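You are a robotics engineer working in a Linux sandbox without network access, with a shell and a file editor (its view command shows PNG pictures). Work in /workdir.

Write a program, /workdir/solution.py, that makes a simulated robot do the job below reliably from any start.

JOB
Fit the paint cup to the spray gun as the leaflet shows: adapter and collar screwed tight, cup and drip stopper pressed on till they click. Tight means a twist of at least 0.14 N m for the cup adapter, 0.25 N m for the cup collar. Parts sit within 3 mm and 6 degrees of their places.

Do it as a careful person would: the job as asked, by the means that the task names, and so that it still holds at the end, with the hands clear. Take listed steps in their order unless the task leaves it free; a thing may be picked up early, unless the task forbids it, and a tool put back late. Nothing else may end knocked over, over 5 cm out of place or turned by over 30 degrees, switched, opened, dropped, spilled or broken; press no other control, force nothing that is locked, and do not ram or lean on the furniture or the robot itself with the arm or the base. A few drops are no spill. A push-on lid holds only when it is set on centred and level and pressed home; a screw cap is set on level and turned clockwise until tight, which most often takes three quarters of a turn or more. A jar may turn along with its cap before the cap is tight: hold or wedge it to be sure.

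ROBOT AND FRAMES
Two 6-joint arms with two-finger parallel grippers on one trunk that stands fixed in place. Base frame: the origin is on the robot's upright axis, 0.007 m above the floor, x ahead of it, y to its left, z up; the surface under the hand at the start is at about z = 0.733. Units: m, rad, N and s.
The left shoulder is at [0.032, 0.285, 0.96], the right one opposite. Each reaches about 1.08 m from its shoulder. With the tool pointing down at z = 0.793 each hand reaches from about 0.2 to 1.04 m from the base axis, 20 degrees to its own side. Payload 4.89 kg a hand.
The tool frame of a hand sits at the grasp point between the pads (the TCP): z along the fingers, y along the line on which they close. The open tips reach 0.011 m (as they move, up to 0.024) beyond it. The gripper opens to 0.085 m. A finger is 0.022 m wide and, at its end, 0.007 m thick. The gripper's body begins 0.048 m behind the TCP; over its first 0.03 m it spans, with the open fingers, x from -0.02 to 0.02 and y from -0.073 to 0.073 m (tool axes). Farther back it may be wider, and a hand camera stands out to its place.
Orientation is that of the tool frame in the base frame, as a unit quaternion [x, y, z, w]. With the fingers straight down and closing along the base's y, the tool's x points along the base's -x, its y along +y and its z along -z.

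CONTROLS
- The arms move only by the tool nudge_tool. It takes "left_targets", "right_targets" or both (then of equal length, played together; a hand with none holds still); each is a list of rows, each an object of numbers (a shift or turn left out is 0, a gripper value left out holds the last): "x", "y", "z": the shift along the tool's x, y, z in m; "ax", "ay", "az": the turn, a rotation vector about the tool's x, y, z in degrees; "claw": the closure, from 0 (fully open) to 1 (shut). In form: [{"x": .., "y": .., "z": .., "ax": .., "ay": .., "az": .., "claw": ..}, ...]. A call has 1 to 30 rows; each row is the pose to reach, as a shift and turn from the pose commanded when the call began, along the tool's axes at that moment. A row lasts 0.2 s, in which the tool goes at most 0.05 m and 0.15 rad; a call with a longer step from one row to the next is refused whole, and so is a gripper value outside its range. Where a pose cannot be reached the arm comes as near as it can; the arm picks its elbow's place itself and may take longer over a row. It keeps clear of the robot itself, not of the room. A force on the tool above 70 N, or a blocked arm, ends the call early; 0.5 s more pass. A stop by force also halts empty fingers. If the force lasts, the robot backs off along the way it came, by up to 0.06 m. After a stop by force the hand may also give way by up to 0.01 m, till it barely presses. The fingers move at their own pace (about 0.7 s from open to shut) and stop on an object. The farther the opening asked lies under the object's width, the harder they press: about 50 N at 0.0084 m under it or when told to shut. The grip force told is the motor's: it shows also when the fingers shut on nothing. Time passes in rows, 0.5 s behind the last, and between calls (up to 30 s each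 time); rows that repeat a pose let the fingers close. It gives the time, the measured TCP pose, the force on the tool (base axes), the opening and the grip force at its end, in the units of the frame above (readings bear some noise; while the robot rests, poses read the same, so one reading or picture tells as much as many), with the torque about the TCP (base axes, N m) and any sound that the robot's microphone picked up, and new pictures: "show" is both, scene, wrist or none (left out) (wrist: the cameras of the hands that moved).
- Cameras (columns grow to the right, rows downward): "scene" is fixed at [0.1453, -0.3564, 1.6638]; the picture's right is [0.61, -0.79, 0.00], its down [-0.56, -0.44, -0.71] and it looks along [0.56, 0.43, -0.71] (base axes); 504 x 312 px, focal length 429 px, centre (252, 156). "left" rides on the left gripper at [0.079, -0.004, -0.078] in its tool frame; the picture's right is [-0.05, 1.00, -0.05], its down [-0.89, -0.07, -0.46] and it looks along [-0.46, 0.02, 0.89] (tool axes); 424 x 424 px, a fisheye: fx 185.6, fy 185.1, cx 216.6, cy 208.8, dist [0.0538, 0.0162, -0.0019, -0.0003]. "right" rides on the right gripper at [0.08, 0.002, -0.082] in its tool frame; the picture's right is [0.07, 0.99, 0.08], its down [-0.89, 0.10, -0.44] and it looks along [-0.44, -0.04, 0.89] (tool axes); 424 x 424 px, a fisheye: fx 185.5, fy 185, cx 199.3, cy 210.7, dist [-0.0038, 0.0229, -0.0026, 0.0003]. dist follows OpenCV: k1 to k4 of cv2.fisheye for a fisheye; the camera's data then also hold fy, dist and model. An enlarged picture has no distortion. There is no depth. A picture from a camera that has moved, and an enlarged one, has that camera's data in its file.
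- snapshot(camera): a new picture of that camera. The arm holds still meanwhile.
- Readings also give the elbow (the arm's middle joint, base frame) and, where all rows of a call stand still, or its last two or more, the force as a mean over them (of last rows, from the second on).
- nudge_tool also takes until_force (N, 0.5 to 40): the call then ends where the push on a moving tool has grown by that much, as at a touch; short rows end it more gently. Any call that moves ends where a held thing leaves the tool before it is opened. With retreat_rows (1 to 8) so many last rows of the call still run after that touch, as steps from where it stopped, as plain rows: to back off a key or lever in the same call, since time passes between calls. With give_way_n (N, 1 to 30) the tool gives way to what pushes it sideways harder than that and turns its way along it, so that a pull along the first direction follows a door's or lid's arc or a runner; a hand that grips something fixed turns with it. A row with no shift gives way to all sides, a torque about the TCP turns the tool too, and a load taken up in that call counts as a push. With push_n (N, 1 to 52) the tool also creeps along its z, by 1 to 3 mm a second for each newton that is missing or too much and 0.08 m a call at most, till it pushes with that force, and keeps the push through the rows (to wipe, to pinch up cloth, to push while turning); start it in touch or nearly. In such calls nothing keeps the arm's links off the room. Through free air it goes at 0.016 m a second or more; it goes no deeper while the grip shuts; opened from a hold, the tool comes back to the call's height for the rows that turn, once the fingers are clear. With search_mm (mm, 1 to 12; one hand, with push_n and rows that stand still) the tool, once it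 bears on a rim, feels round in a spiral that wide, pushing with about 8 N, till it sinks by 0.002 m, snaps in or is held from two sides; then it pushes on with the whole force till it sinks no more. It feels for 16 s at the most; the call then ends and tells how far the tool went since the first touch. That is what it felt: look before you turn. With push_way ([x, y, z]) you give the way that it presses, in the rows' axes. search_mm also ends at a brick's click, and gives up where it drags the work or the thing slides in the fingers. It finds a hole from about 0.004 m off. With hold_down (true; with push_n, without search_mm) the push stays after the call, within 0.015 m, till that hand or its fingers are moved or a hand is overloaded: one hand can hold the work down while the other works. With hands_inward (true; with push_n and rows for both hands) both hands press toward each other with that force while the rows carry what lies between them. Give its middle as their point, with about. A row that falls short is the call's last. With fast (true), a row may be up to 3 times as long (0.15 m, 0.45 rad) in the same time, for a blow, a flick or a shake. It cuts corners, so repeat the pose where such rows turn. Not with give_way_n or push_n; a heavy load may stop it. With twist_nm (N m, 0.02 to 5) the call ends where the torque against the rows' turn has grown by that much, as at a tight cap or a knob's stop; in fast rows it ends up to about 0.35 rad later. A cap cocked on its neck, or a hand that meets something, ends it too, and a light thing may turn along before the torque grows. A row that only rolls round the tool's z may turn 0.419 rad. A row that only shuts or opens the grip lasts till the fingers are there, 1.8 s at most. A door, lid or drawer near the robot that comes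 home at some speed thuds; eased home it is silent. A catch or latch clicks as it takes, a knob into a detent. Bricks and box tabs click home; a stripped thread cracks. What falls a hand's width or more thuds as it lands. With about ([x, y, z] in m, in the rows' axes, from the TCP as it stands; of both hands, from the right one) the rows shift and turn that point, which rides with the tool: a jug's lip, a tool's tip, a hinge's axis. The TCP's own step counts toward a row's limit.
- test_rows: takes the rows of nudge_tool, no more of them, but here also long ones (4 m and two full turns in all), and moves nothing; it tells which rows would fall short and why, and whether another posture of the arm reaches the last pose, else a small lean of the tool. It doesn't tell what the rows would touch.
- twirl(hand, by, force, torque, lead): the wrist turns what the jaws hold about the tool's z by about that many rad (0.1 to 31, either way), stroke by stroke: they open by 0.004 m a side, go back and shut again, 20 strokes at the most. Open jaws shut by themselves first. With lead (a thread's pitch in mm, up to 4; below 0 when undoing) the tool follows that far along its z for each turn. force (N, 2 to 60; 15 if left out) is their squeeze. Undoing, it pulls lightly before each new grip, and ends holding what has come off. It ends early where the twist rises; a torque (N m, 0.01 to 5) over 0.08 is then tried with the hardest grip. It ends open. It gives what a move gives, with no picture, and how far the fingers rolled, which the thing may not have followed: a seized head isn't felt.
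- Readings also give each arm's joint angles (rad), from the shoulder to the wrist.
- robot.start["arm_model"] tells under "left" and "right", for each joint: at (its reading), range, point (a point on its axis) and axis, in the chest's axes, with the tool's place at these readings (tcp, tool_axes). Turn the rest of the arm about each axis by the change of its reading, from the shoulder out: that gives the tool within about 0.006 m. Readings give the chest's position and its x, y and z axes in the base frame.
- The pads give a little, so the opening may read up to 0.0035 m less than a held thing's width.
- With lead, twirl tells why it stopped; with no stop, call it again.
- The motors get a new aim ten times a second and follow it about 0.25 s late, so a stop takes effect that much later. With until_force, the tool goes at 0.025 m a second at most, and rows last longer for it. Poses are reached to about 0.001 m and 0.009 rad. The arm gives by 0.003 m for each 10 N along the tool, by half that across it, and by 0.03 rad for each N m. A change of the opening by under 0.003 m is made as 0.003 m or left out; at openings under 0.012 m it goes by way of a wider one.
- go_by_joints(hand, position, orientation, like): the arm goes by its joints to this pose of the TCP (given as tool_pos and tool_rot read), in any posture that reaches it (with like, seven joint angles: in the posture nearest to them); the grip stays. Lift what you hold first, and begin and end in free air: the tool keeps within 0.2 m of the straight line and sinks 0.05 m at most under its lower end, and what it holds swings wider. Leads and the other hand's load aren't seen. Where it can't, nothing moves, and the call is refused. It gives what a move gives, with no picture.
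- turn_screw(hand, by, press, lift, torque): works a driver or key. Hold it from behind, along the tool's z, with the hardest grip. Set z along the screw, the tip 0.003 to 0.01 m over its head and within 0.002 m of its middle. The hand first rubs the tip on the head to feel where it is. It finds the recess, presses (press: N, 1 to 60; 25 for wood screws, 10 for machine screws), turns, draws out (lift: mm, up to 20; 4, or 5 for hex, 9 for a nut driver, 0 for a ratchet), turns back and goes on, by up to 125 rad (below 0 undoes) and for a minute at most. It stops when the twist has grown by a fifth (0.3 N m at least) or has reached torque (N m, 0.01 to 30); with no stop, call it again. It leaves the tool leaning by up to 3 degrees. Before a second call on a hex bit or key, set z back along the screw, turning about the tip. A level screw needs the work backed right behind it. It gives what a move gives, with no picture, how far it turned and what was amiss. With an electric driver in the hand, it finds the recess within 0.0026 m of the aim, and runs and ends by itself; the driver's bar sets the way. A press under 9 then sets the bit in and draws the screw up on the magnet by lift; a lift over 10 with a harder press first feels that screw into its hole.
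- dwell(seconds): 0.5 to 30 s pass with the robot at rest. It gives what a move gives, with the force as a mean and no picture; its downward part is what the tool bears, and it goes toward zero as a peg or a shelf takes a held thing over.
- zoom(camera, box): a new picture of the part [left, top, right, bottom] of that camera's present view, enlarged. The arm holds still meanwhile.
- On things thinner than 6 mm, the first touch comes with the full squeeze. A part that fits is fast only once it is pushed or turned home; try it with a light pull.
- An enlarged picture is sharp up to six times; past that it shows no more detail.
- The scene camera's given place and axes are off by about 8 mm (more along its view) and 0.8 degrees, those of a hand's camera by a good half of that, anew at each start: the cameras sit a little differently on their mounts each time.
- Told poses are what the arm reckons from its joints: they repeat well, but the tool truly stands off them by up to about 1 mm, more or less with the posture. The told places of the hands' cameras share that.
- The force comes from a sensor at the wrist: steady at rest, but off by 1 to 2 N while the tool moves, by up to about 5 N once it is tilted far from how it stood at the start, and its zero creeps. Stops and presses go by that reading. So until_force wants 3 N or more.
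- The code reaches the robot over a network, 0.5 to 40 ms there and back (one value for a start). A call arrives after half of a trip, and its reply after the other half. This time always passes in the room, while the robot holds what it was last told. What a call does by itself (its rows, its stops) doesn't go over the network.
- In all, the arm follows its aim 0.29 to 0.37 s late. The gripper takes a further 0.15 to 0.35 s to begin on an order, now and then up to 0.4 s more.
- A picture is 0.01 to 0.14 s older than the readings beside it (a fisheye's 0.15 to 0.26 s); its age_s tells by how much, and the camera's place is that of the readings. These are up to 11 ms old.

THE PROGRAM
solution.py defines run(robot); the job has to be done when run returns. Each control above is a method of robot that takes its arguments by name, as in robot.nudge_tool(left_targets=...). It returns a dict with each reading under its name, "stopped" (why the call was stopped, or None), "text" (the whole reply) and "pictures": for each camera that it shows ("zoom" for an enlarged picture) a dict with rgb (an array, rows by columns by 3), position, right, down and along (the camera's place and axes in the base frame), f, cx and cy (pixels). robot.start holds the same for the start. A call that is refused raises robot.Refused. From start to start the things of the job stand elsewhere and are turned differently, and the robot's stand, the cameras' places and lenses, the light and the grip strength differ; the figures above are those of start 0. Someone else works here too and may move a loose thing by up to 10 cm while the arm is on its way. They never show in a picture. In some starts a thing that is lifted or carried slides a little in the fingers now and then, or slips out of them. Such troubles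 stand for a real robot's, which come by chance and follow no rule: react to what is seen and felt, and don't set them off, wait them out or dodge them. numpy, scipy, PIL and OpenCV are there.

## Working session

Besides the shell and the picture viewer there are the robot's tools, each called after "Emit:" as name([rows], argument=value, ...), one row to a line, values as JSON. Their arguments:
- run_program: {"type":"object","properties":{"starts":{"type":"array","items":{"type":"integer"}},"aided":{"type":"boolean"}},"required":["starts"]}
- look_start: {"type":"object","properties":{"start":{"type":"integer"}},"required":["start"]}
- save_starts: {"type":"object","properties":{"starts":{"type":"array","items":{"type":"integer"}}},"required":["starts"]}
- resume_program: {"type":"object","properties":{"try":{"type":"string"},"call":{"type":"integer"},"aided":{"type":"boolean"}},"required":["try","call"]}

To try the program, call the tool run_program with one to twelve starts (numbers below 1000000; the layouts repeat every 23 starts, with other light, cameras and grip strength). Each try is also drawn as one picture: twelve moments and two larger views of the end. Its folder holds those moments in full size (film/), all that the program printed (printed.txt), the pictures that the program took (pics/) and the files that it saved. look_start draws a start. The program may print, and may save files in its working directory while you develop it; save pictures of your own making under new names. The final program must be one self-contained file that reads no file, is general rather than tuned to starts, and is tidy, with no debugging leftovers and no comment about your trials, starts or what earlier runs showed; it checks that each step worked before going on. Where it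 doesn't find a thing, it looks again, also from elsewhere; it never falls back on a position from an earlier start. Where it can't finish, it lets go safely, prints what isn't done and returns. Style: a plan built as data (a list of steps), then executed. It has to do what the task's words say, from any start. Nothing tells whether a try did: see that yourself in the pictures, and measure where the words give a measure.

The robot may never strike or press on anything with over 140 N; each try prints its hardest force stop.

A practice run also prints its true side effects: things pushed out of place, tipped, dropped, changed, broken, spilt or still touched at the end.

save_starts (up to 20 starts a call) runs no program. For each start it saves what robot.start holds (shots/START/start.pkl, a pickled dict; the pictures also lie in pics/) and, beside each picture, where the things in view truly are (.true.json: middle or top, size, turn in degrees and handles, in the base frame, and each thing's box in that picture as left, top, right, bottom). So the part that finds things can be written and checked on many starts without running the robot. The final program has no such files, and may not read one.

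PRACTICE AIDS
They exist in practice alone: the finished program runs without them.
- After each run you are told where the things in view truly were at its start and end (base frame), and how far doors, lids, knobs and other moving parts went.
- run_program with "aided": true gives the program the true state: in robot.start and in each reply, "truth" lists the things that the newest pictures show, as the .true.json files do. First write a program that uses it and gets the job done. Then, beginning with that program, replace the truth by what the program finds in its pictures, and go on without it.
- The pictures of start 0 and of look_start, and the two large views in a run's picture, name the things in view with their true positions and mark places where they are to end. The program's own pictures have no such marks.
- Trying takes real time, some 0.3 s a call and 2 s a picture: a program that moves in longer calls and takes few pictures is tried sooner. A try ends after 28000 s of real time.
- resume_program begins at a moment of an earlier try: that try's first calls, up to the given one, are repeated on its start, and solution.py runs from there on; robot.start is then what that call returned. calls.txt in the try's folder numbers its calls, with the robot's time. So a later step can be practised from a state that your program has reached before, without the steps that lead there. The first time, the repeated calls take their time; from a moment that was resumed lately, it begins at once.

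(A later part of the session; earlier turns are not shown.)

```bash
cd /workdir && ls && ls dev && wc -l dev/*.py && cat build.sh && cat dev/a_geom.py dev/b_view.py
```

```text
__pycache__
build.sh
dev
dev_030
ed.py
mkexp.sh
mkres.py
mont.py
old
pics
runs
shots
show.py
solution.py
start0
tmp
vw.py
vz.py
a_geom.py
b_view.py
base.py
c_parts.py
d_hand.py
e_room.py
f_find.py
g_cell.py
h_plan.py
i_job.py
off.py
x_collect.py
x_exp.py
x_log.py
   162 dev/a_geom.py
   284 dev/b_view.py
    64 dev/base.py
   251 dev/c_parts.py
   179 dev/d_hand.py
    75 dev/e_room.py
   171 dev/f_find.py
   188 dev/g_cell.py
   184 dev/h_plan.py
   347 dev/i_job.py
    85 dev/off.py
    60 dev/x_collect.py
    49 dev/x_exp.py
    59 dev/x_log.py
  2158 total
#!/bin/sh
# build.sh dev | final
cd /workdir
if [ "$1" = final ]; then cat dev/[a-m]_*.py | grep -v '#DBG' > solution.py; else cat dev/[a-m]_*.py dev/x_log.py $2 > solution.py; fi
python -m py_compile solution.py && wc -l solution.py
import functools
import itertools
import math
from dataclasses import dataclass, replace

import cv2
import numpy as np
from scipy.optimize import least_squares
from scipy.spatial import cKDTree
from scipy.spatial.distance import cdist
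from scipy.spatial.transform import Rotation

MM = 0.001
DEG = math.pi / 180
UP = np.array([0.0, 0.0, 1.0])


class Setback(Exception):
    """A step did not work this time; it may be tried again."""


# ---------------------------------------------------------------- geometry

def norm(v):
    return np.linalg.norm(v, axis=-1)


def unit(v):
    v = np.asarray(v, float)
    return v / (norm(v)[..., None] + 1e-12)


def level(heading):
    return np.array([math.cos(heading), math.sin(heading), 0.0])


def angle(a, b):
    return math.acos(np.clip(unit(a) @ unit(b), -1, 1))


def rotation(vector):
    return Rotation.from_rotvec(vector).as_matrix()


def frame(axes=np.eye(3), origin=(0, 0, 0)):
    pose = np.eye(4)
    pose[:3, :3], pose[:3, 3] = axes, origin
    return pose


def inverse(pose):
    return frame(pose[:3, :3].T, -pose[:3, :3].T @ pose[:3, 3])


def apply(pose, points):
    return np.asarray(points) @ pose[:3, :3].T + pose[:3, 3]


def shifted(pose, shift):
    return frame(pose[:3, :3], pose[:3, 3] + shift)


def turned(pose, vector, about):
    turn = rotation(vector)
    return frame(turn, about - turn @ about) @ pose


def turn_between(a, b):
    return Rotation.from_matrix(a[:3, :3].T @ b[:3, :3]).as_rotvec()


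def axis_frame(origin, axis):
    """A frame with z along the axis and y level."""
    z = unit(axis)
    y = unit(np.cross(UP, z)) if abs(z[2]) < 0.98 else unit(np.cross(z, [1.0, 0, 0]))
    return frame(np.column_stack([np.cross(y, z), y, z]), origin)


def attitude(heading, lean):
    """Tool axes with the camera toward `heading` and the fingers leaning that way from straight down."""
    out = level(heading)
    x, z = math.cos(lean) * out + math.sin(lean) * UP, math.sin(lean) * out - math.cos(lean) * UP
    return np.column_stack([x, np.cross(z, x), z])


def straight(a, b, step, turn_step=0.12):
    """Evenly spaced poses after a, up to b."""
    turn, shift = turn_between(a, b), b[:3, 3] - a[:3, 3]
    count = max(1, math.ceil(norm(shift) / step), math.ceil(norm(turn) / turn_step))
    return [frame(a[:3, :3] @ rotation(turn * t), a[:3, 3] + shift * t) for t in np.arange(1, count + 1) / count]


def meeting_point(origins, ways):
    """The point nearest to all rays."""
    across = np.eye(3) - ways[:, :, None] * ways[:, None, :]
    return np.linalg.lstsq(across.sum(0), np.einsum("nij,nj->i", across, origins), rcond=None)[0]


class Arm:
    """Closed-form kinematics of one arm, with the elbow up and the wrist as at the start."""

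    def __init__(self, start, name):
        model = start["arm_model"][name]
        point, axis = np.array(model["point"]), np.array(model["axis"])
        self.side = 1 if name == "left" else -1
        self.base = point[0] + start["chest position"]
        self.upper = norm(np.cross(point[3] - point[1], axis[1]))
        self.fore = norm(np.cross(point[4] - point[3], axis[1]))
        self.offset = (point[5] - point[0]) @ axis[1]
        self.link = abs((point[6] - point[5]) @ axis[5])
        self.tool = abs((model["tcp"] - point[5]) @ axis[6])
        self.low, self.high = np.array(model["range"])[[0, 1, 3, 4, 5, 6]].T + [[0.04], [-0.04]]
        self.low[2], self.low[4], self.high[4] = 0.2, 0.4, math.pi - 0.4  # clear of singular postures

    def bearing(self, point):
        return math.atan2(point[1] - self.base[1], point[0] - self.base[0])

    def chain(self, q):
        """The tool's pose, and the corners of the arm from the elbow to the wrist."""
        out = level(-self.side * q[0])
        across = np.array([-out[1], out[0], 0])
        elbow = self.base + self.upper * (math.sin(q[1]) * out + math.cos(q[1]) * UP)
        first = elbow + self.fore * (math.sin(q[1] + q[2]) * out + math.cos(q[1] + q[2]) * UP)
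        second = first + self.offset * across
        pitch = q[1] + q[2] - q[3]
        link = math.cos(pitch) * out - math.sin(pitch) * UP
        under = -math.sin(pitch) * out - math.cos(pitch) * UP
        wrist = second + self.link * link
        z = math.sin(q[4]) * under - self.side * math.cos(q[4]) * across
        aside = math.sin(q[4]) * across + self.side * math.cos(q[4]) * under
        cos, sin = math.cos(q[5]), -self.side * math.sin(q[5])
        axes = np.column_stack([sin * aside - cos * link, cos * aside + sin * link, z])
        return frame(axes, wrist + self.tool * z), np.array([elbow, first, second, wrist])

    def joints(self, pose):
        """The joint angles for a tool pose, or None if it is out of reach."""
        x, z = pose[:3, 0], pose[:3, 2]
        wrist = pose[:3, 3] - self.tool * z - self.base
        radius = math.hypot(wrist[0], wrist[1])
        if radius < 0.25:
            return None
        heading = math.atan2(wrist[1], wrist[0]) - math.asin(self.offset / radius)
        out = level(heading)
        across = np.array([-out[1], out[0], 0])
        bend = math.acos(max(-1, min(1, -self.side * (z @ across))))
        pitch = math.atan2(-z @ out, -z[2])
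        link = math.cos(pitch) * out - math.sin(pitch) * UP
        under = -math.sin(pitch) * out - math.cos(pitch) * UP
        first = wrist - self.link * link
        far, high = first @ out, first[2]
        cos = (far ** 2 + high ** 2 - self.upper ** 2 - self.fore ** 2) / (2 * self.upper * self.fore)
        if abs(cos) > 1:
            return None
        elbow = math.acos(cos)
        lift = math.atan2(far, high) - math.atan2(self.fore * math.sin(elbow), self.upper + self.fore * cos)
        aside = math.sin(bend) * across + self.side * math.cos(bend) * under
        roll = -self.side * math.atan2(x @ aside, -x @ link)
        q = np.array([-self.side * heading, lift, elbow, lift + elbow - pitch, bend, roll])
        return q if self.slack(q) >= 0 else None

    def slack(self, q):
        return min((q - self.low).min(), (self.high - q).min())


# ---------------------------------------------------------------- pictures

def tip_reach(gap):
    """How far the finger tips stand beyond the TCP; they swing on parallel links."""
    return math.sqrt(0.05715 ** 2 - (gap / 2 - 0.005) ** 2) - 0.0329


def gripper_blocks(gap):
    """Corner points of convex blocks that cover the gripper, in the tool frame."""
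    tip, half = tip_reach(gap), gap / 2
    outlines = [(0.011, [(y, z) for y in (half, half + 0.0075) for z in (tip - 0.002, tip - 0.038)]),
                (0.007, [(half, tip), (half + 0.008, tip), (half + 0.015, tip - 0.016), (half + 0.02, tip - 0.04),
                         (half, tip - 0.04)]),
                (0.02, [(half + 0.002, tip - 0.04), (half + 0.034, tip - 0.04), (0.075, -0.07), (0.007, -0.09)])]
    blocks = [np.array([(x, side * y, z) for y, z in outline for x in (-width, width)])
              for width, outline in outlines for side in (-1, 1)]
    body = [(x * s, y, z) for x, z in ((0.018, -0.052), (0.038, -0.074), (0.038, -0.09)) for s in (-1, 1)
            for y in (-0.04, 0.04)]
    return blocks + [np.array(body)]


def sample(image, pixels):
    pixels = np.asarray(pixels, np.float32)
    return cv2.remap(image, pixels[..., 0], pixels[..., 1], cv2.INTER_LINEAR)


def fill_hull(mask, pixels, value):
    hull = cv2.convexHull(np.round(np.clip(pixels, -5000, 5000) * 8).astype(np.int32))
    cv2.fillConvexPoly(mask, hull, value, shift=3)


def grow(mask, pixels):
    """Widen a mask, or narrow it if `pixels` is negative."""
    disc = cv2.getStructuringElement(cv2.MORPH_ELLIPSE, (2 * abs(int(pixels)) + 1,) * 2)
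    return (cv2.dilate if pixels > 0 else cv2.erode)(mask.astype(np.uint8), disc) > 0


def filled(mask):
    mask = mask.astype(np.uint8)
    return cv2.drawContours(mask, cv2.findContours(mask, cv2.RETR_EXTERNAL, cv2.CHAIN_APPROX_SIMPLE)[0], -1, 1, -1)


def told_pose(picture):
    axes = np.column_stack([picture["right"], picture["down"], picture["along"]])
    return frame(Rotation.from_matrix(axes).as_matrix(), picture["position"])


class Camera:
    """A hand's fisheye camera: its lens, its told mount and the correction found for that mount."""

    def __init__(self, picture, tool):
        self.focal = np.array([picture["f"], picture["fy"]])
        self.centre = np.array([picture["cx"], picture["cy"]])
        self.dist = picture["dist"]
        self.size = picture["rgb"].shape[0]
        self.told_mount = inverse(tool) @ told_pose(picture)
        self.correction = np.eye(4)
        self.bench_colour, self.calibrated = None, False

    @property
    def mount(self):
        return self.told_mount @ self.correction

    def box(self, point, radius):
        """The box in the fisheye picture round a ball given in the tool frame."""
        point = apply(inverse(self.mount), point)
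        off = math.atan2(norm(point[:2]), point[2])
        bent = off * (1 + sum(k * off ** (2 * i + 2) for i, k in enumerate(self.dist)))
        half = max(self.size / 14, self.focal[0] * math.atan2(radius, norm(point)))
        middle = np.clip(self.centre + self.focal * bent * unit(point[:2]), half, self.size - half)
        return [float(v) for v in (*(middle - half), *(middle + half))]


class View:
    """An enlarged, distortion-free picture from a hand's camera."""

    def __init__(self, picture, camera, gap, distance):
        self.camera, self.gap, self.distance, self.told = camera, gap, distance, told_pose(picture)
        self.focal, self.centre = picture["f"], np.array([picture["cx"], picture["cy"]]) - 0.5
        self.rgb = cv2.GaussianBlur(np.asarray(picture["rgb"], np.float32), (0, 0), 0.8)
        self.tool = self.told @ inverse(camera.told_mount)

    @property
    def pose(self):
        return self.told @ self.camera.correction

    @property
    def eye(self):
        return self.pose[:3, 3]

    def project(self, points):
        local = apply(inverse(self.pose), points)
        return self.centre + self.focal * local[..., :2] / np.maximum(local[..., 2:], 0.002)

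    def rays(self, pixels):
        flat = (np.asarray(pixels, float) - self.centre) / self.focal
        return unit(np.concatenate([flat, np.ones_like(flat[..., :1])], -1) @ self.pose[:3, :3].T)

    def at_height(self, pixels, height):
        ways = self.rays(pixels)
        return self.eye + ways * (height - self.eye[2]) / np.minimum(ways[..., 2:], -0.01)

    def pixels_per_metre(self, point):
        return self.focal / max(apply(inverse(self.pose), point)[2], 0.01)

    def unhidden(self):
        """1 where the picture is not covered by the gripper."""
        mask = np.zeros(self.rgb.shape[:2], np.uint8)
        for block in gripper_blocks(self.gap):
            fill_hull(mask, self.project(apply(self.tool, block)), 1)
        return (~grow(mask, 5)).astype(np.float32)

    def colours(self):
        """A mask for each colour that matters, judged against the bench's grey."""
        rgb = self.rgb / self.camera.bench_colour
        rgb /= min(np.percentile(np.r_[rgb[rgb > 0.75], 1], 30), 1.2)
        red, green, blue = np.moveaxis(rgb, -1, 0)
        grey = rgb.mean(-1)
        plain = np.ptp(rgb, axis=-1) < 0.2 * grey + 0.06
        scale, log = min(MM * self.focal / self.distance, 6), np.log(grey + 0.1)
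        detail = abs(cv2.GaussianBlur(log, (0, 0), 0.3 * scale) - cv2.GaussianBlur(log, (0, 0), 1.5 * scale))
        glinting = cv2.GaussianBlur(np.minimum(detail, 0.08), (0, 0), 1.5 * scale) > 0.028
        masks = {"yellow": (np.minimum(red, green) > 1.8 * blue + 0.05) & (green > 0.65 * red),
                 "red": red > 1.9 * np.maximum(green, blue) + 0.05,
                 "green": green > 1.2 * np.maximum(red, blue) + 0.015,
                 "blue": blue > 1.5 * np.maximum(red, green) + 0.05,
                 "white": plain & (grey > 1.25),
                 "black": plain & (grey < 0.45),
                 "steel": plain & (glinting | (grey < 0.6))}
        masks = {name: filled(mask) for name, mask in masks.items()}
        masks["steel"] = grow(grow(masks["steel"] & plain, -1 - 4 * scale), 1 + 3 * scale)
        masks["bench"] = plain & (grey > 0.55) & (grey < 1.3)
        warmth = cv2.GaussianBlur((red - blue) / (grey + 0.01), (0, 0), 1.5)
        masks["bare"] = masks["bench"] & (grey < 1.17) & (warmth < 0.035)
        masks["wood"] = warmth > 0.28
        return {name: mask.astype(np.float32) for name, mask in masks.items()}

    def from_above(self, grid):
        """The picture laid onto a grid of points, and where that is valid."""
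        pixels = self.project(grid)
        return sample(self.rgb, pixels), sample(self.unhidden, pixels) > 0.99


def plane_grid(middle, half_sides, step):
    x, y = (np.arange(-half, half, step) for half in half_sides)
    return middle + np.stack([*np.meshgrid(x, y), np.zeros((len(y), len(x)))], -1)


# ---------------------------------------------------------------- calibration

def bench_texture(view, grid):
    """The scuffs of the bare bench as seen from above, and where the bench is bare."""
    rgb, valid = view.from_above(grid)
    log = np.log(cv2.GaussianBlur(rgb, (0, 0), 1.3) + 5)
    log -= np.median(log[valid], axis=0)
    grey = log.mean(-1)
    bare = grow(valid & (abs(grey) < 0.4) & (np.ptp(log, axis=-1) < 0.25), -8).astype(np.float32)
    smooth = cv2.GaussianBlur(grey * bare, (0, 0), 6) / (cv2.GaussianBlur(bare, (0, 0), 6) + 1e-3)
    return (grey - smooth) * bare, bare


def peak_offset(before, at, after):
    return 0.5 * (after - before) / np.maximum(2 * at - before - after, 1e-9)


def track_marks(views, spot, search):
    """Pixels (mark, view, 2) of the bench's marks round a spot; NaN where a mark was not found."""
    half = 22
    grid = plane_grid(spot, (0.16, 0.16), 0.6 * MM)
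    maps = [bench_texture(view, grid) for view in views]
    tracks = []
    for first in range(0, len(views), 2):
        texture, bare = maps[first]
        allowed = np.zeros(bare.shape, np.uint8)
        edge = half + search + 1
        allowed[edge:-edge, edge:-edge] = grow(bare, -half)[edge:-edge, edge:-edge]
        corners = cv2.goodFeaturesToTrack(texture, 40, 0.01, 18, mask=allowed, blockSize=21)
        for x, y in [] if corners is None else corners[:, 0].astype(int):
            patch = texture[y - half:y + half + 1, x - half:x + half + 1]
            track = np.full((len(views), 2), np.nan)
            for i, (other, other_bare) in enumerate(maps):
                score = cv2.matchTemplate(other[y - edge + 1:y + edge, x - edge + 1:x + edge], patch,
                                          cv2.TM_CCOEFF_NORMED)
                _, best, _, (u, v) = cv2.minMaxLoc(score)
                if best > 0.65 and 0 < min(u, v) and max(u, v) < 2 * search and other_bare[y, x]:
                    fine = [peak_offset(*score[v, u - 1:u + 2]), peak_offset(*score[v - 1:v + 2, u]), 0]
                    track[i] = views[i].project(grid[y + v - search, x + u - search] + 0.6 * MM * np.array(fine))
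            if np.isfinite(track[:, 0]).sum() >= 3:
                tracks.append(track)
    return np.array(tracks)


def find_edges(image, pixels, normals, reach):
    """Along each normal, the offset at which the image falls most steeply, and that fall."""
    stride = max(1.0, reach / 12)
    offsets = stride * np.arange(-math.ceil(reach / stride) - 2, math.ceil(reach / stride) + 3)
    along = normals[:, ::-1] * [1, -1]
    lines = np.mean([sample(image, (pixels + k * along)[:, None] + normals[:, None] * offsets[:, None])
                     for k in (-1.5, 0, 1.5)], axis=0)
    fall = lines[:, :-2] - lines[:, 2:]
    best = 1 + np.argmax(fall[:, 1:-1] * (1 - 0.5 * (offsets[2:-2] / offsets[-1]) ** 2), axis=1)
    before, at, after = (fall[np.arange(len(best)), best + k] for k in (-1, 0, 1))
    return offsets[best + 1] + stride * np.clip(peak_offset(before, at, after), -1, 1), at


def image_normals(view, points, tangents):
    along = unit(view.project(points + 0.2 * MM * tangents) - view.project(points))
    return along[:, ::-1] * [1, -1]


def pad_edges(view, side):
    """Points on the edges of one open finger's pad (base frame), with the pixels and normals where they show."""
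    tip, face = 0.011, view.gap / 2
    rows = [((x, face, tip), (1, 0, 0), (0, 0, 1)) for x in np.linspace(-0.006, 0.006, 12)]
    for z in tip - np.linspace(0.008, 0.032, 10):  # a point, the edge's way, and the way to its brighter side
        rows += [((-0.011, face, z), (0, 0, 1), (-1, 0, 0)), ((0.011, face + 0.00145, z), (0, 0, 1), (0, 1, 0))]
    points, tangents, brighter = np.moveaxis(np.array(rows) * [1, side, 1] @ view.tool[:3, :3].T, 1, 0)
    points = points + view.tool[:3, 3]
    normals = image_normals(view, points, tangents)
    normals *= np.sign(((view.project(points + MM * brighter) - view.project(points)) * normals).sum(1))[:, None]
    grey = view.rgb.mean(-1)
    log = np.log(cv2.GaussianBlur(grey, (0, 0), 1.5) + 4)
    shifts = np.mgrid[-14:14:0.7, -14:14:0.7, -30:30:1.5].reshape(3, -1).T * MM @ view.pose[:3, :3].T
    scores = []
    for some in np.array_split(shifts, 8):
        pixels = view.project(points + some[:, None])
        dark, bright = sample(log, pixels - 3 * normals), sample(log, pixels + 3 * normals)
        scores.append((np.clip(bright - dark, -0.6, 0.6) * (np.minimum(dark, bright) > 1.3)).mean(1))
    return points, normals, shifts, np.concatenate(scores)


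def measure_pads(view):
    """Find both pads in a view of the open fingers: their edge points, with pixels and normals."""
    sides = [pad_edges(view, side) for side in (-1, 1)]
    points, normals = (np.concatenate([side[i] for side in sides]) for i in (0, 1))
    score = (sides[0][3] + sides[1][3]) / 2
    pixels = view.project(points + sides[0][2][np.argmax(score)])
    offsets, fall = find_edges(-view.rgb.mean(-1), pixels, normals, 4)
    note('   pad score', score.max(), (fall > 4).mean())  #DBG
    return [a[fall > 4] for a in (points, pixels + offsets[:, None] * normals, normals)]


def calibrate(camera, views, pad_views, spot):
    """Correct the camera's mount so that it sees the pads in place and all views agree on the bench's marks.

    Gives the bench's height."""
    spot, guess = np.array(spot), np.zeros(6)
    camera.bench_colour = np.median([view.rgb for view in views], axis=(0, 1, 2))
    pads = [(view, *measure_pads(view)) for view in pad_views]

    def pad_misses(values):
        camera.correction = frame(rotation(values[:3] * 0.006), values[3:] * 0.006)
        misses = [((view.project(points) - pixels) * normals).sum(1) for view, points, pixels, normals in pads]
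        return np.r_[np.concatenate(misses) / 0.25, values]

    guess = least_squares(pad_misses, guess, loss="soft_l1").x
    note('   pads', (guess[:3]*.006/DEG).round(2), (guess[3:]*6).round(2), np.median(abs(pad_misses(guess)))*.25)  #DBG
    for search in (40, 8):
        tracks = track_marks(views, spot, search)
        if len(tracks) < 8:
            raise Setback("too few marks on the bench to calibrate a camera")
        found = np.isfinite(tracks[..., 0])
        tracks = np.nan_to_num(tracks)

        def intersect():
            eyes = np.array([view.eye for view in views])
            ways = np.stack([view.rays(tracks[:, i]) for i, view in enumerate(views)], 1)
            across = (np.eye(3) - ways[..., None] * ways[..., None, :]) * found[..., None, None]
            marks = np.linalg.solve(across.sum(1), (across @ eyes[..., None]).sum(1))[..., 0]
            return marks, (across @ unit(marks[:, None] - eyes)[..., None])[..., 0] / 0.0015

        guess = least_squares(lambda v: np.r_[pad_misses(v), intersect()[1][found].ravel()], guess, loss="soft_l1").x
        pad_misses(guess)
        marks, misses = intersect()
        good = norm(misses).max(1) < 2.5
        if good.sum() < 6:
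            raise Setback("the views of the bench do not agree")
        spot[2] = np.median(marks[good, 2])
        note('   cal', len(tracks), good.sum(), found.sum(0), 'med', round(np.median(norm(misses)[found])*.5,3), (guess[:3]*.006/DEG).round(2), (guess[3:]*6).round(2), 'z', spot[2].round(5), np.std(marks[good,2]).round(5), np.median(abs(pad_misses(guess)))*.25)  #DBG
    return spot[2]
```

```bash
cd /workdir && cat dev/c_parts.py dev/f_find.py
```

```text
# ---------------------------------------------------------------- the parts, and fitting them to pictures

@dataclass(frozen=True)
class Grip:
    """The band by which the pads take a part, in mm at nominal size. With no band, they pinch it anyhow."""
    width: float
    low: float = 0.0
    high: float = 0.0
    floor: float = -math.inf  # the pads stay above this height, clear of what the part goes on


@dataclass(frozen=True, eq=False)
class Shape:
    """A turned part at nominal size, in mm, with heights from the end that goes on first."""
    name: str
    colour: str
    outline: tuple  # (radius, height) from foot to top
    grip: Grip = None
    bore: float = 0.0  # radius of the hole in the top
    foot_bore: float = 0.0
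    tilts: tuple = (0, 90, 180)  # the ways in which it can rest, in degrees from upright

    @property
    def radius(self):
        return max(r for r, _ in self.outline)

    @property
    def height(self):
        return self.outline[-1][1]

    @property
    def showing(self):
        """The shape without the narrow foot, which is hidden once it is fitted."""
        outline = itertools.dropwhile(lambda corner: corner[0] < 0.95 * self.radius, self.outline)
        return replace(self, outline=tuple(outline))

    @property
    def widest(self):
        """A grip that serves only to move the part on the bench."""
        band = [height for radius, height in self.outline if radius > 0.98 * self.radius]
        return Grip(2 * self.radius, band[0], band[-1])

    def resting(self, spot, tilt, heading, size):
        """The part at rest with its middle over a spot on the bench."""
        sin, cos = math.sin(tilt * DEG), math.cos(tilt * DEG)
        axis = sin * level(heading) + cos * UP
        rise = max(r * sin - h * cos for r, h in self.outline)
        return Body(self, spot + (rise * UP - self.height / 2 * sin * level(heading)) * size * MM, axis, size)


STRAINER = Shape("inlet strainer", "yellow", ((3.1, 0), (4.1, 1.3), (4.1, 10.8), (5.4, 10.8), (5.4, 29), (4.1, 30.5)),
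                 Grip(10.8, 11, 29, 13.5))
ADAPTER = Shape("cup adapter", "steel", ((10.8, 0), (11.4, 0.8), (11.4, 14.7), (9, 15), (9, 24.8), (7.5, 26.5)),
                Grip(22.6, 1, 14.7, 1), bore=5.7, foot_bore=7.5)
CUP = Shape("paint cup", "white", ((12.6, 0), (12.6, 10.4), (24.2, 24), (24.2, 64), (24.4, 65), (24.4, 75.1)),
            Grip(48.4, 28, 58, 22))
SIEVE = Shape("cup sieve", "green", ((17, 0), (22.3, 13.8), (24.3, 13.8), (24.3, 22.4)),
              Grip(48.6, 13.8, 22.4, 14.3), bore=21.3, tilts=(0, 62, 90, 180))
LID = Shape("cup lid", "white", ((19, 0), (20.9, 1.7), (20.9, 7.9), (24.2, 7.9), (24.2, 9.9), (18.4, 9.9),
                                 (18.4, 19.5), (15, 22.3), (7.4, 22.3), (7.4, 29.6)),
            Grip(36.8, 9.9, 19.5, 10.7), bore=3.7, tilts=(0, 137, 180))
COLLAR = Shape("cup collar", "black", ((27.4, 0), (28.2, 2.6), (28.2, 24.3)), Grip(56.4, 3, 24, 2),
               bore=19.5, foot_bore=25)
STOPPER = Shape("drip stopper", "red", ((2.4, 0), (3.5, 1.1), (3.5, 7.2), (7.5, 7.2), (7.5, 16.3), (5.4, 18.9)),
                Grip(15, 7.2, 16.3, 6.5), tilts=(57, 90, 180))
INLET = Shape("gun inlet", "steel", ((7, 0), (7, 10), (6, 11)), bore=4.6)
PARTS = (STRAINER, ADAPTER, CUP, SIEVE, LID, COLLAR, STOPPER)


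@dataclass(frozen=True, eq=False)
class Body:
    """A shape in its place."""
    shape: Shape
    foot: np.ndarray
    axis: np.ndarray
    size: float
    makeshift: Grip = None

    def at(self, height):
        return self.foot + self.axis * height * self.size * MM

    @property
    def middle(self):
        return self.at(self.shape.height / 2)

    @property
    def top(self):
        return self.at(self.shape.height)

    @property
    def extent(self):
        return math.hypot(self.shape.radius, self.shape.height / 2) * self.size * MM

    @property
    def grip(self):
        return self.makeshift or self.shape.grip

    @property
    def width(self):
        return self.grip.width * self.size * MM

    def moved(self, pose):
        return replace(self, foot=apply(pose, self.foot), axis=pose[:3, :3] @ self.axis)

    def spokes(self, count):
        turns = np.linspace(0, 2 * math.pi, count, endpoint=False)
        return np.column_stack([np.cos(turns), np.sin(turns)]) @ axis_frame(self.foot, self.axis)[:3, :2].T

    def rings(self, count, outline=None):
        spokes = self.spokes(count) * self.size * MM
        return np.array([self.at(height) + radius * spokes for radius, height in outline or self.shape.outline])

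    def surface(self, step=4):
        """Points all over the body, about `step` mm apart."""
        corners = np.array([(0, 0), *self.shape.outline, (0, self.shape.height)])
        outline = [p for a, b in zip(corners, corners[1:]) for p in np.linspace(a, b, 2 + int(norm(b - a) / step))[1:]]
        return np.concatenate([self.rings(1 + int(2 * math.pi * p[0] / step), [p])[0] for p in outline])

    def silhouette(self, view):
        mask = np.zeros(view.rgb.shape[:2], np.uint8)
        rings = view.project(self.rings(40))
        for a, b in zip(rings, rings[1:]):
            fill_hull(mask, np.r_[a, b], 1)
        return mask


def shade(view, colour):
    """A picture that is high where the colour is."""
    red, green, blue = np.moveaxis(view.rgb, -1, 0)
    grey = (red + green + blue) / 3
    return {"yellow": np.minimum(red, green) - blue, "red": red - green, "green": green - (red + blue) / 2,
            "white": grey, "black": -grey, "steel": grey}[colour]


EITHER_WAY = {"steel": 1, "white": 0.4}  # how much an edge counts that runs against the colour's usual contrast


def contour(view, body):
    """Points of the body that make its outline in a view, with their outward normals in the picture."""
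    points, tangents = [], []
    for radius, height in body.shape.outline:
        spokes = body.spokes(int(np.clip(6 * radius, 32, 90)))
        points.append(body.at(height) + radius * body.size * MM * spokes)
        tangents.append(np.cross(body.axis, spokes))
    place = axis_frame(body.foot, body.axis)
    eye = apply(inverse(place), view.eye) / (body.size * MM)
    for (r0, h0), (r1, h1) in zip(body.shape.outline, body.shape.outline[1:]):
        cos = (r0 + (r1 - r0) * (eye[2] - h0) / max(h1 - h0, 0.01)) / norm(eye[:2])
        if h1 - h0 < 3 or abs(cos) >= 1:
            continue
        for sign in (-1, 1):
            spoke = level(math.atan2(eye[1], eye[0]) + sign * math.acos(cos))
            a, b = apply(place, np.array([r0 * spoke + h0 * UP, r1 * spoke + h1 * UP]) * body.size * MM)
            points.append(np.linspace(a, b, int(min(h1 - h0, 20)) + 2)[1:-1])
            tangents.append(np.tile(unit(b - a), (len(points[-1]), 1)))
    points, tangents = np.concatenate(points), np.concatenate(tangents)
    pixels, normals = view.project(points), image_normals(view, points, tangents)
    mask = body.silhouette(view).astype(np.float32)
    fall = sample(mask, [pixels - 2 * normals])[0] - sample(mask, [pixels + 2 * normals])[0]
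    keep = abs(fall) > 0.8
    return points[keep], (normals * np.sign(fall)[:, None])[keep]


def bore_rim(view, body):
    """Points on the rim of the hole that faces the camera, with outward normals in the picture."""
    facing = unit(view.eye - body.middle) @ body.axis
    radius, centre, count = (body.shape.bore, body.top, 60) if facing > 0 else (body.shape.foot_bore, body.foot, 30)
    spokes = body.spokes(count if radius and abs(facing) > 0.35 else 0)
    points = centre + radius * body.size * MM * spokes
    normals = image_normals(view, points, np.cross(body.axis, spokes))
    return points, normals * np.sign(((view.project(points) - view.project(centre)) * normals).sum(1))[:, None]


def match_edges(view, body, reach):
    """The body's visible edge points with their normals, the nearest edges in the picture, and a weight each."""
    reach = float(np.clip(reach * view.pixels_per_metre(body.middle), 2.5, 60))
    matches = []
    for (points, normals), is_bore in ((contour(view, body), False), (bore_rim(view, body), True)):
        pixels = view.project(points)
        seen = (pixels.min(1) > 6) & (pixels.max(1) < len(view.rgb) - 7)
        seen[seen] = view.unhidden[pixels[seen, 1].astype(int), pixels[seen, 0].astype(int)] > 0
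        if not seen.any():
            continue
        points, normals, pixels = points[seen], normals[seen], pixels[seen]
        image = -20 * np.sqrt(view.rgb.mean(-1)) if is_bore else shade(view, body.shape.colour)
        offsets, fall = find_edges(image, pixels, normals, reach)
        other, rise = find_edges(-image, pixels, normals, reach)
        rise *= 0.4 if is_bore else EITHER_WAY.get(body.shape.colour, 0)
        offsets, fall = np.where(rise > fall, other, offsets), np.maximum(rise, fall)
        weights = np.clip((fall - 2) / max(0.5 * np.percentile(fall, 75), 4), 0, 1)
        matches.append((points, normals, pixels + offsets[:, None] * normals, weights))
    return [np.concatenate(column) for column in zip(*matches)]


def scan(bodies, views, shifts):
    """Each body moved by the shift that lays most of its outline on edges, the best first."""
    colour, scores = bodies[0].shape.colour, np.zeros((len(bodies), len(shifts)))
    for view in views:
        step = max(1.5, 0.7 * MM * view.pixels_per_metre(bodies[0].middle))
        image = cv2.GaussianBlur(shade(view, colour), (0, 0), step / 2)
        for body, score in zip(bodies, scores):
            points, normals = contour(view, body)
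            if len(points):
                inner, outer = view.project(points + shifts[:, None]) + np.array([[-normals], [normals]]) * step
                fall = (sample(image, inner) - sample(image, outer)) * sample(view.unhidden, outer)
                score += np.tanh(np.maximum(fall, -EITHER_WAY.get(colour, 0) * fall) / 12).mean(1)
    return [replace(bodies[i], foot=bodies[i].foot + shifts[scores[i].argmax()]) for i in np.argsort(-scores.max(1))]


def freedoms(shifts=(), turns=(), growth=0.0):
    """The ways a fit may change a body, each scaled to its likely amount."""
    rows = [np.r_[s, 0, 0, 0, 0] for s in shifts] + [np.r_[0, 0, 0, t, 0] for t in turns]
    return np.array(rows + [np.r_[np.zeros(6), growth]])


def fit(body, views, free, reaches=(2.5, 1.5, 1, 0.6)):
    """Pull the body's edges onto those in the views. Gives the body and the share of its edges that agree."""
    first, pivot, values = body, body.middle, np.zeros(len(free))

    def carry(change, points):
        return pivot + change[:3] + (1 + change[6]) * (points - pivot) @ rotation(change[3:6]).T

    support = 0.0
    for reach in np.array(reaches) * MM:
        change = values @ free
        matches = [(view, *match) for view in views if (match := match_edges(view, body, reach))]
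        if not matches:
            return body, 0.0
        home = [pivot + (m[1] - pivot - change[:3]) @ rotation(change[3:6]) / (1 + change[6]) for m in matches]
        scale = np.concatenate([np.full(len(m[1]), m[0].pixels_per_metre(body.middle)) for m in matches])
        weights = np.concatenate([m[4] for m in matches])

        def misses(trial):
            return np.concatenate([((view.project(carry(trial @ free, points)) - pixels) * normals).sum(1)
                                   for (view, _, normals, pixels, _), points in zip(matches, home)])

        for spread in (1.0, 0.5, 0.3, 0.2):
            miss = misses(values)
            slopes = np.column_stack([(misses(values + 1e-3 * e) - miss) / 1e-3 for e in np.eye(len(free))])
            width = np.maximum(spread * reach * scale, 0.8)
            trust = weights / (1 + (miss / width) ** 2) ** 2 / (3 * width) ** 2
            values = values - np.linalg.solve(slopes.T @ (slopes * trust[:, None]) + np.eye(len(free)),
                                              slopes.T @ (trust * miss) + values)
        change = values @ free
        body = replace(first, foot=carry(change, first.foot), axis=rotation(change[3:6]) @ first.axis,
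                       size=first.size * (1 + change[6]))
        agree = (abs(misses(values)) < np.maximum(1.2, 0.3 * MM * scale)) & (weights > 0.25)
        support = agree.sum() / max(len(agree), 30)
    return body, support


# ---------------------------------------------------------------- finding things

ALONG_BENCH = np.eye(3)[:2]
LEAFLET_LEAN = 60 * DEG  # it stands on an easel, and is the widest thing on the bench
GUN_HEIGHT = 129.6  # of the inlet's top over the bench; places count from there, in mm: to the nozzle, its left, up
GUN_MARKS = (("blue", (26, 0, -35)), ("blue", (-67, 0, -8)), ("yellow", (48, 0, -33)), ("red", (-81, 27, -56)))
GUN_BLOCKS = ((10, 58, -18, 18, -16), (-28, 10, -11, 11, -15), (-83, -28, -11, 11, 8), (-102, -40, -20, 20, -35),
              (-94, -68, 0, 36, -44), (-112, 58, -47, 47, -127))  # rear, front, right, left, top


def surroundings(view, body):
    """The window of a view round a body, and each pixel's distance from the body's outline (NaN if hidden)."""
    inside, scale = body.silhouette(view), view.pixels_per_metre(body.middle)
    (x, y, width, height), margin = cv2.boundingRect(inside), math.ceil(7 * MM * scale)
    window = np.s_[max(y - margin, 0):y + height + margin, max(x - margin, 0):x + width + margin]
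    away = cv2.distanceTransform(1 - inside[window], cv2.DIST_L2, 3) / scale
    return window, np.where(view.unhidden[window], away, np.nan)


def likeness(body, views):
    """How well the body's colour fills its outline, with bare bench round it: near 1 if the part is there."""
    scores = []
    for view in views:
        if sample(view.unhidden, [view.project(body.rings(4)).reshape(-1, 2)]).mean() < 0.8:
            continue
        window, away = surroundings(view, body)
        own, bench = view.colours[body.shape.colour][window], view.colours["bench"][window]
        ring = (away > 1.5 * MM) & (away < 7 * MM)
        scores.append(own[away == 0].mean() - 0.7 * own[ring].mean() - 0.4 * (1 - bench[ring].mean()))
    return sum(scores) / (len(scores) + 0.2)


def patches(view, shape):
    """The pixels at which a patch of the part's colour, and of about its size, stands out from the bench."""
    shrink = max(1.0, math.sqrt(shape.radius * shape.height / 2) * MM * view.focal / view.distance / 6)
    own, bench = (cv2.resize(view.colours[name] * view.unhidden, None, fx=1 / shrink, fy=1 / shrink,
                             interpolation=cv2.INTER_AREA) for name in (shape.colour, "bench"))
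    contrast = cv2.GaussianBlur(own, (0, 0), 4) - cv2.GaussianBlur(own, (0, 0), 10)
    peaks = (contrast > 0.25) & (contrast == cv2.dilate(contrast, np.ones((9, 9))))
    return (np.argwhere(peaks & (cv2.blur(bench, (27, 27)) > 0.3))[:, ::-1] + 0.5) * shrink - 0.5


def centred(body, view):
    """The body shifted along the bench onto the patch of its colour."""
    window, away = surroundings(view, body)
    inside, patch = np.argwhere(away == 0), np.argwhere((away < 7 * MM) & (view.colours[body.shape.colour][window] > 0))
    if not (len(inside) and len(patch)):
        return body
    pixel = view.project(body.middle) + (patch.mean(0) - inside.mean(0))[::-1]
    return body.moved(frame(origin=view.at_height(pixel, body.middle[2]) - body.middle))


def sightings(shape, views, bench, size):
    """The ways in which the part may be resting on the bench, as (likeness, body), the best first."""
    found = []
    for view in views:
        for pixel, tilt in itertools.product(patches(view, shape), shape.tilts):
            height = shape.resting(bench * UP, tilt, 0, size).middle[2]
            spot = np.r_[view.at_height(pixel, height)[:2], bench]
            bodies = [centred(shape.resting(spot, tilt, heading * DEG, size), view)
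                      for heading in range(0, 360 if tilt % 180 else 1, 20)]
            best = max(bodies, key=lambda body: likeness(body, [view]))
            found.append((likeness(best, views), best))
    return sorted(found, key=lambda item: -item[0])


def recognise(shape, views, bench, size):
    """The part as it rests on the bench in close views, or None if it is not there."""
    rivals, results = {}, []
    for _, body in sightings(shape, views, bench, size):
        rivals.setdefault(round(angle(body.axis, UP) / DEG), body)
    for tilt, rival in rivals.items():
        turns = np.arange(0, 2 * math.pi, 3 * MM / rival.extent) if tilt % 180 else [0]
        bodies = [rival.moved(turned(np.eye(4), turn * UP, rival.middle)) for turn in turns]
        bodies = scan(bodies, views, plane_grid(0, [4 * MM + rival.extent / 4] * 2, 1.2 * MM).reshape(-1, 3))
        for body in bodies[:3] + [body for body in bodies if body.axis @ bodies[0].axis < 0.8][:2]:
            free = freedoms([*(4 * MM * ALONG_BENCH), 0.5 * MM * UP], [0.3 * UP, 0.03 * np.cross(UP, body.axis)], 0.01)
            body, support = fit(body, views, free, (2, 1.5, 1, 0.6))
            like = likeness(body, views)
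            results.append(((like > 0.25) * support + like / 2 + 0.05 * (tilt == 0), body))
            note('   rival', results[-1][0], support, body)  #DBG
    score, body = max(results, key=lambda result: result[0], default=(0, None))
    return body if score > 0.65 else None


def recognise_fitted(seat, views):
    """The part in or above its seat on the gun, or None if it is not there."""
    free = freedoms([*(0.5 * MM * ALONG_BENCH), 3 * MM * UP], 0.02 * len(views) ** 2 * ALONG_BENCH, 0.005)
    results = []
    for rise in (0, -4, 4, 8, 12, 16):
        body = replace(seat, shape=seat.shape.showing, foot=seat.at(rise))
        body, support = fit(body, views, free)
        colour = np.mean([view.colours[seat.shape.colour][(body.silhouette(view) * view.unhidden) > 0].mean()
                          for view in views])
        results.append((support + 0.3 * colour, replace(body, shape=seat.shape)))
        note('   perch', rise, support, colour, (body.middle - seat.middle) / MM, angle(body.axis, UP) / DEG)  #DBG
    score, body = max(results, key=lambda result: result[0])
    return body if score > 0.56 else None


def colour_share(views, colour, points):
    """For each point, the share of the views in which it has the colour."""
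    pixels = [view.project(points) for view in views]
    masks = [cv2.GaussianBlur(view.colours[colour], (0, 0), 4 * MM * view.focal / view.distance) for view in views]
    return sum(map(sample, masks, pixels)) / (1 + sum(map(sample, (view.unhidden for view in views), pixels)))


def find_gun(views, grid, size):
    """The gun's frame (at the inlet's top, x to the nozzle), by its coloured parts over a grid on the bench."""
    marks = np.array([place for _, place in GUN_MARKS]) * size * MM
    caps = grid + UP * (GUN_HEIGHT * size * MM + marks[0, 2])
    caps = caps.reshape(-1, 3)[np.argsort(colour_share(views, "blue", caps), axis=None)[-400:]]
    turns = np.array([rotation(heading * DEG * UP) for heading in range(0, 360, 2)])
    inlets = caps[:, None] - turns @ marks[0]
    score = sum(colour_share(views, colour, inlets + turns @ mark) for (colour, _), mark in zip(GUN_MARKS, marks))
    cap, turn = np.unravel_index(np.argmax(score), score.shape)
    note('   gun', score.max(), inlets[cap, turn], 2 * turn)  #DBG
    return frame(turns[turn], inlets[cap, turn]) if score.max() > 1.2 else None


def find_inlet(views, near, size):
    """The gun's inlet near a point, by its dark bore in a bright rim. Gives it and the share of its edges seen."""
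    tops = near + np.mgrid[-15:15, -15:15, -16:16:2].reshape(3, -1).T * MM
    spokes = np.array([level(turn * DEG) for turn in range(0, 360, 30)]) * INLET.bore * size * MM
    score = 0
    for view in views:
        grey = np.log(view.rgb.mean(-1) / view.camera.bench_colour.mean() + 0.15)
        bore, rim = (sample(grey, view.project(tops[:, None] + share * spokes)) for share in (0.6, 1.25))
        score += np.minimum(rim - bore, 1).mean(1)
    inlet = Body(INLET, tops[np.argmax(score)] - UP * INLET.height * size * MM, UP, size)
    return fit(inlet, views, freedoms(shifts=2 * MM * np.eye(3), growth=0.03), (1, 0.6, 0.4))


def columns(tops, bench, step):
    """Points that fill the space from the bench up to each of the tops."""
    points = (tops[:, None] - UP * np.arange(0, 0.3, step)[:, None]).reshape(-1, 3)
    return points[points[:, 2] > bench]


def gun_points(gun, bench, size):
    tops = [(u, v, top) for rear, front, right, left, top in GUN_BLOCKS
            for u in np.linspace(rear, front, (front - rear) // 3) for v in np.linspace(right, left, (left - right) // 3)]
    return columns(apply(gun, np.array(tops) * size * MM), bench, 6 * MM)


def find_clutter(views, grid, known, gun):
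    """Points that fill whatever else stands on the bench: the flat wooden holder, the leaflet and other things.

    The grid's step is 5 mm. What is broad and far back is taken to be tall, and what is far in front for floor."""
    bare, strange, wood = np.zeros((3, *grid.shape[:2]), bool)
    for view in views:
        pixels, ways = view.project(grid), known - view.eye
        seen, bench = sample(view.unhidden, pixels) > 0.99, sample(view.colours["bare"], pixels) > 0.5
        shadows = cKDTree(view.eye + ways * (grid[0, 0, 2] - view.eye[2]) / np.minimum(ways[:, 2:], -0.01))
        bare |= grow(grow(seen & bench, -1), 1)
        wood |= seen & (sample(view.colours["wood"], pixels) > 0.5)
        strange[seen & ~bench] |= np.isinf(shadows.query(grid[seen & ~bench], distance_upper_bound=0.008)[0])
    behind, things = grid[..., 0] - gun[0], grow(grow(strange & ~bare, -2), 2)
    wood = grow(grow(grow(wood & things, 2), -4), 4) & (behind < 0.15)
    others = grow(grow(grow(things & ~wood & (behind > -0.15), 2), -4), 2)
    _, labels, boxes, _ = cv2.connectedComponentsWithStats(others.astype(np.uint8))
    leaflet = others & (boxes[labels, cv2.CC_STAT_HEIGHT] > 70)
    depth = np.cumsum(np.maximum.accumulate(leaflet, axis=1), axis=1) * 5 * MM
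    slope = cv2.dilate(depth * math.tan(LEAFLET_LEAN), np.ones((11, 3)))
    tall = grow(grow(others, -4), 6) & (behind > 0.08)
    heights = np.select([grow(leaflet, 2), tall, grow(others, 1), things & grow(wood, 2)],
                        [np.minimum(slope, 0.27), 0.27, 0.055, 0.017])
    tops = (grid + UP * heights[..., None])[np.indices(tall.shape).sum(0) % 2 == 0]
    return columns(tops, grid[0, 0, 2], 0.012)
```

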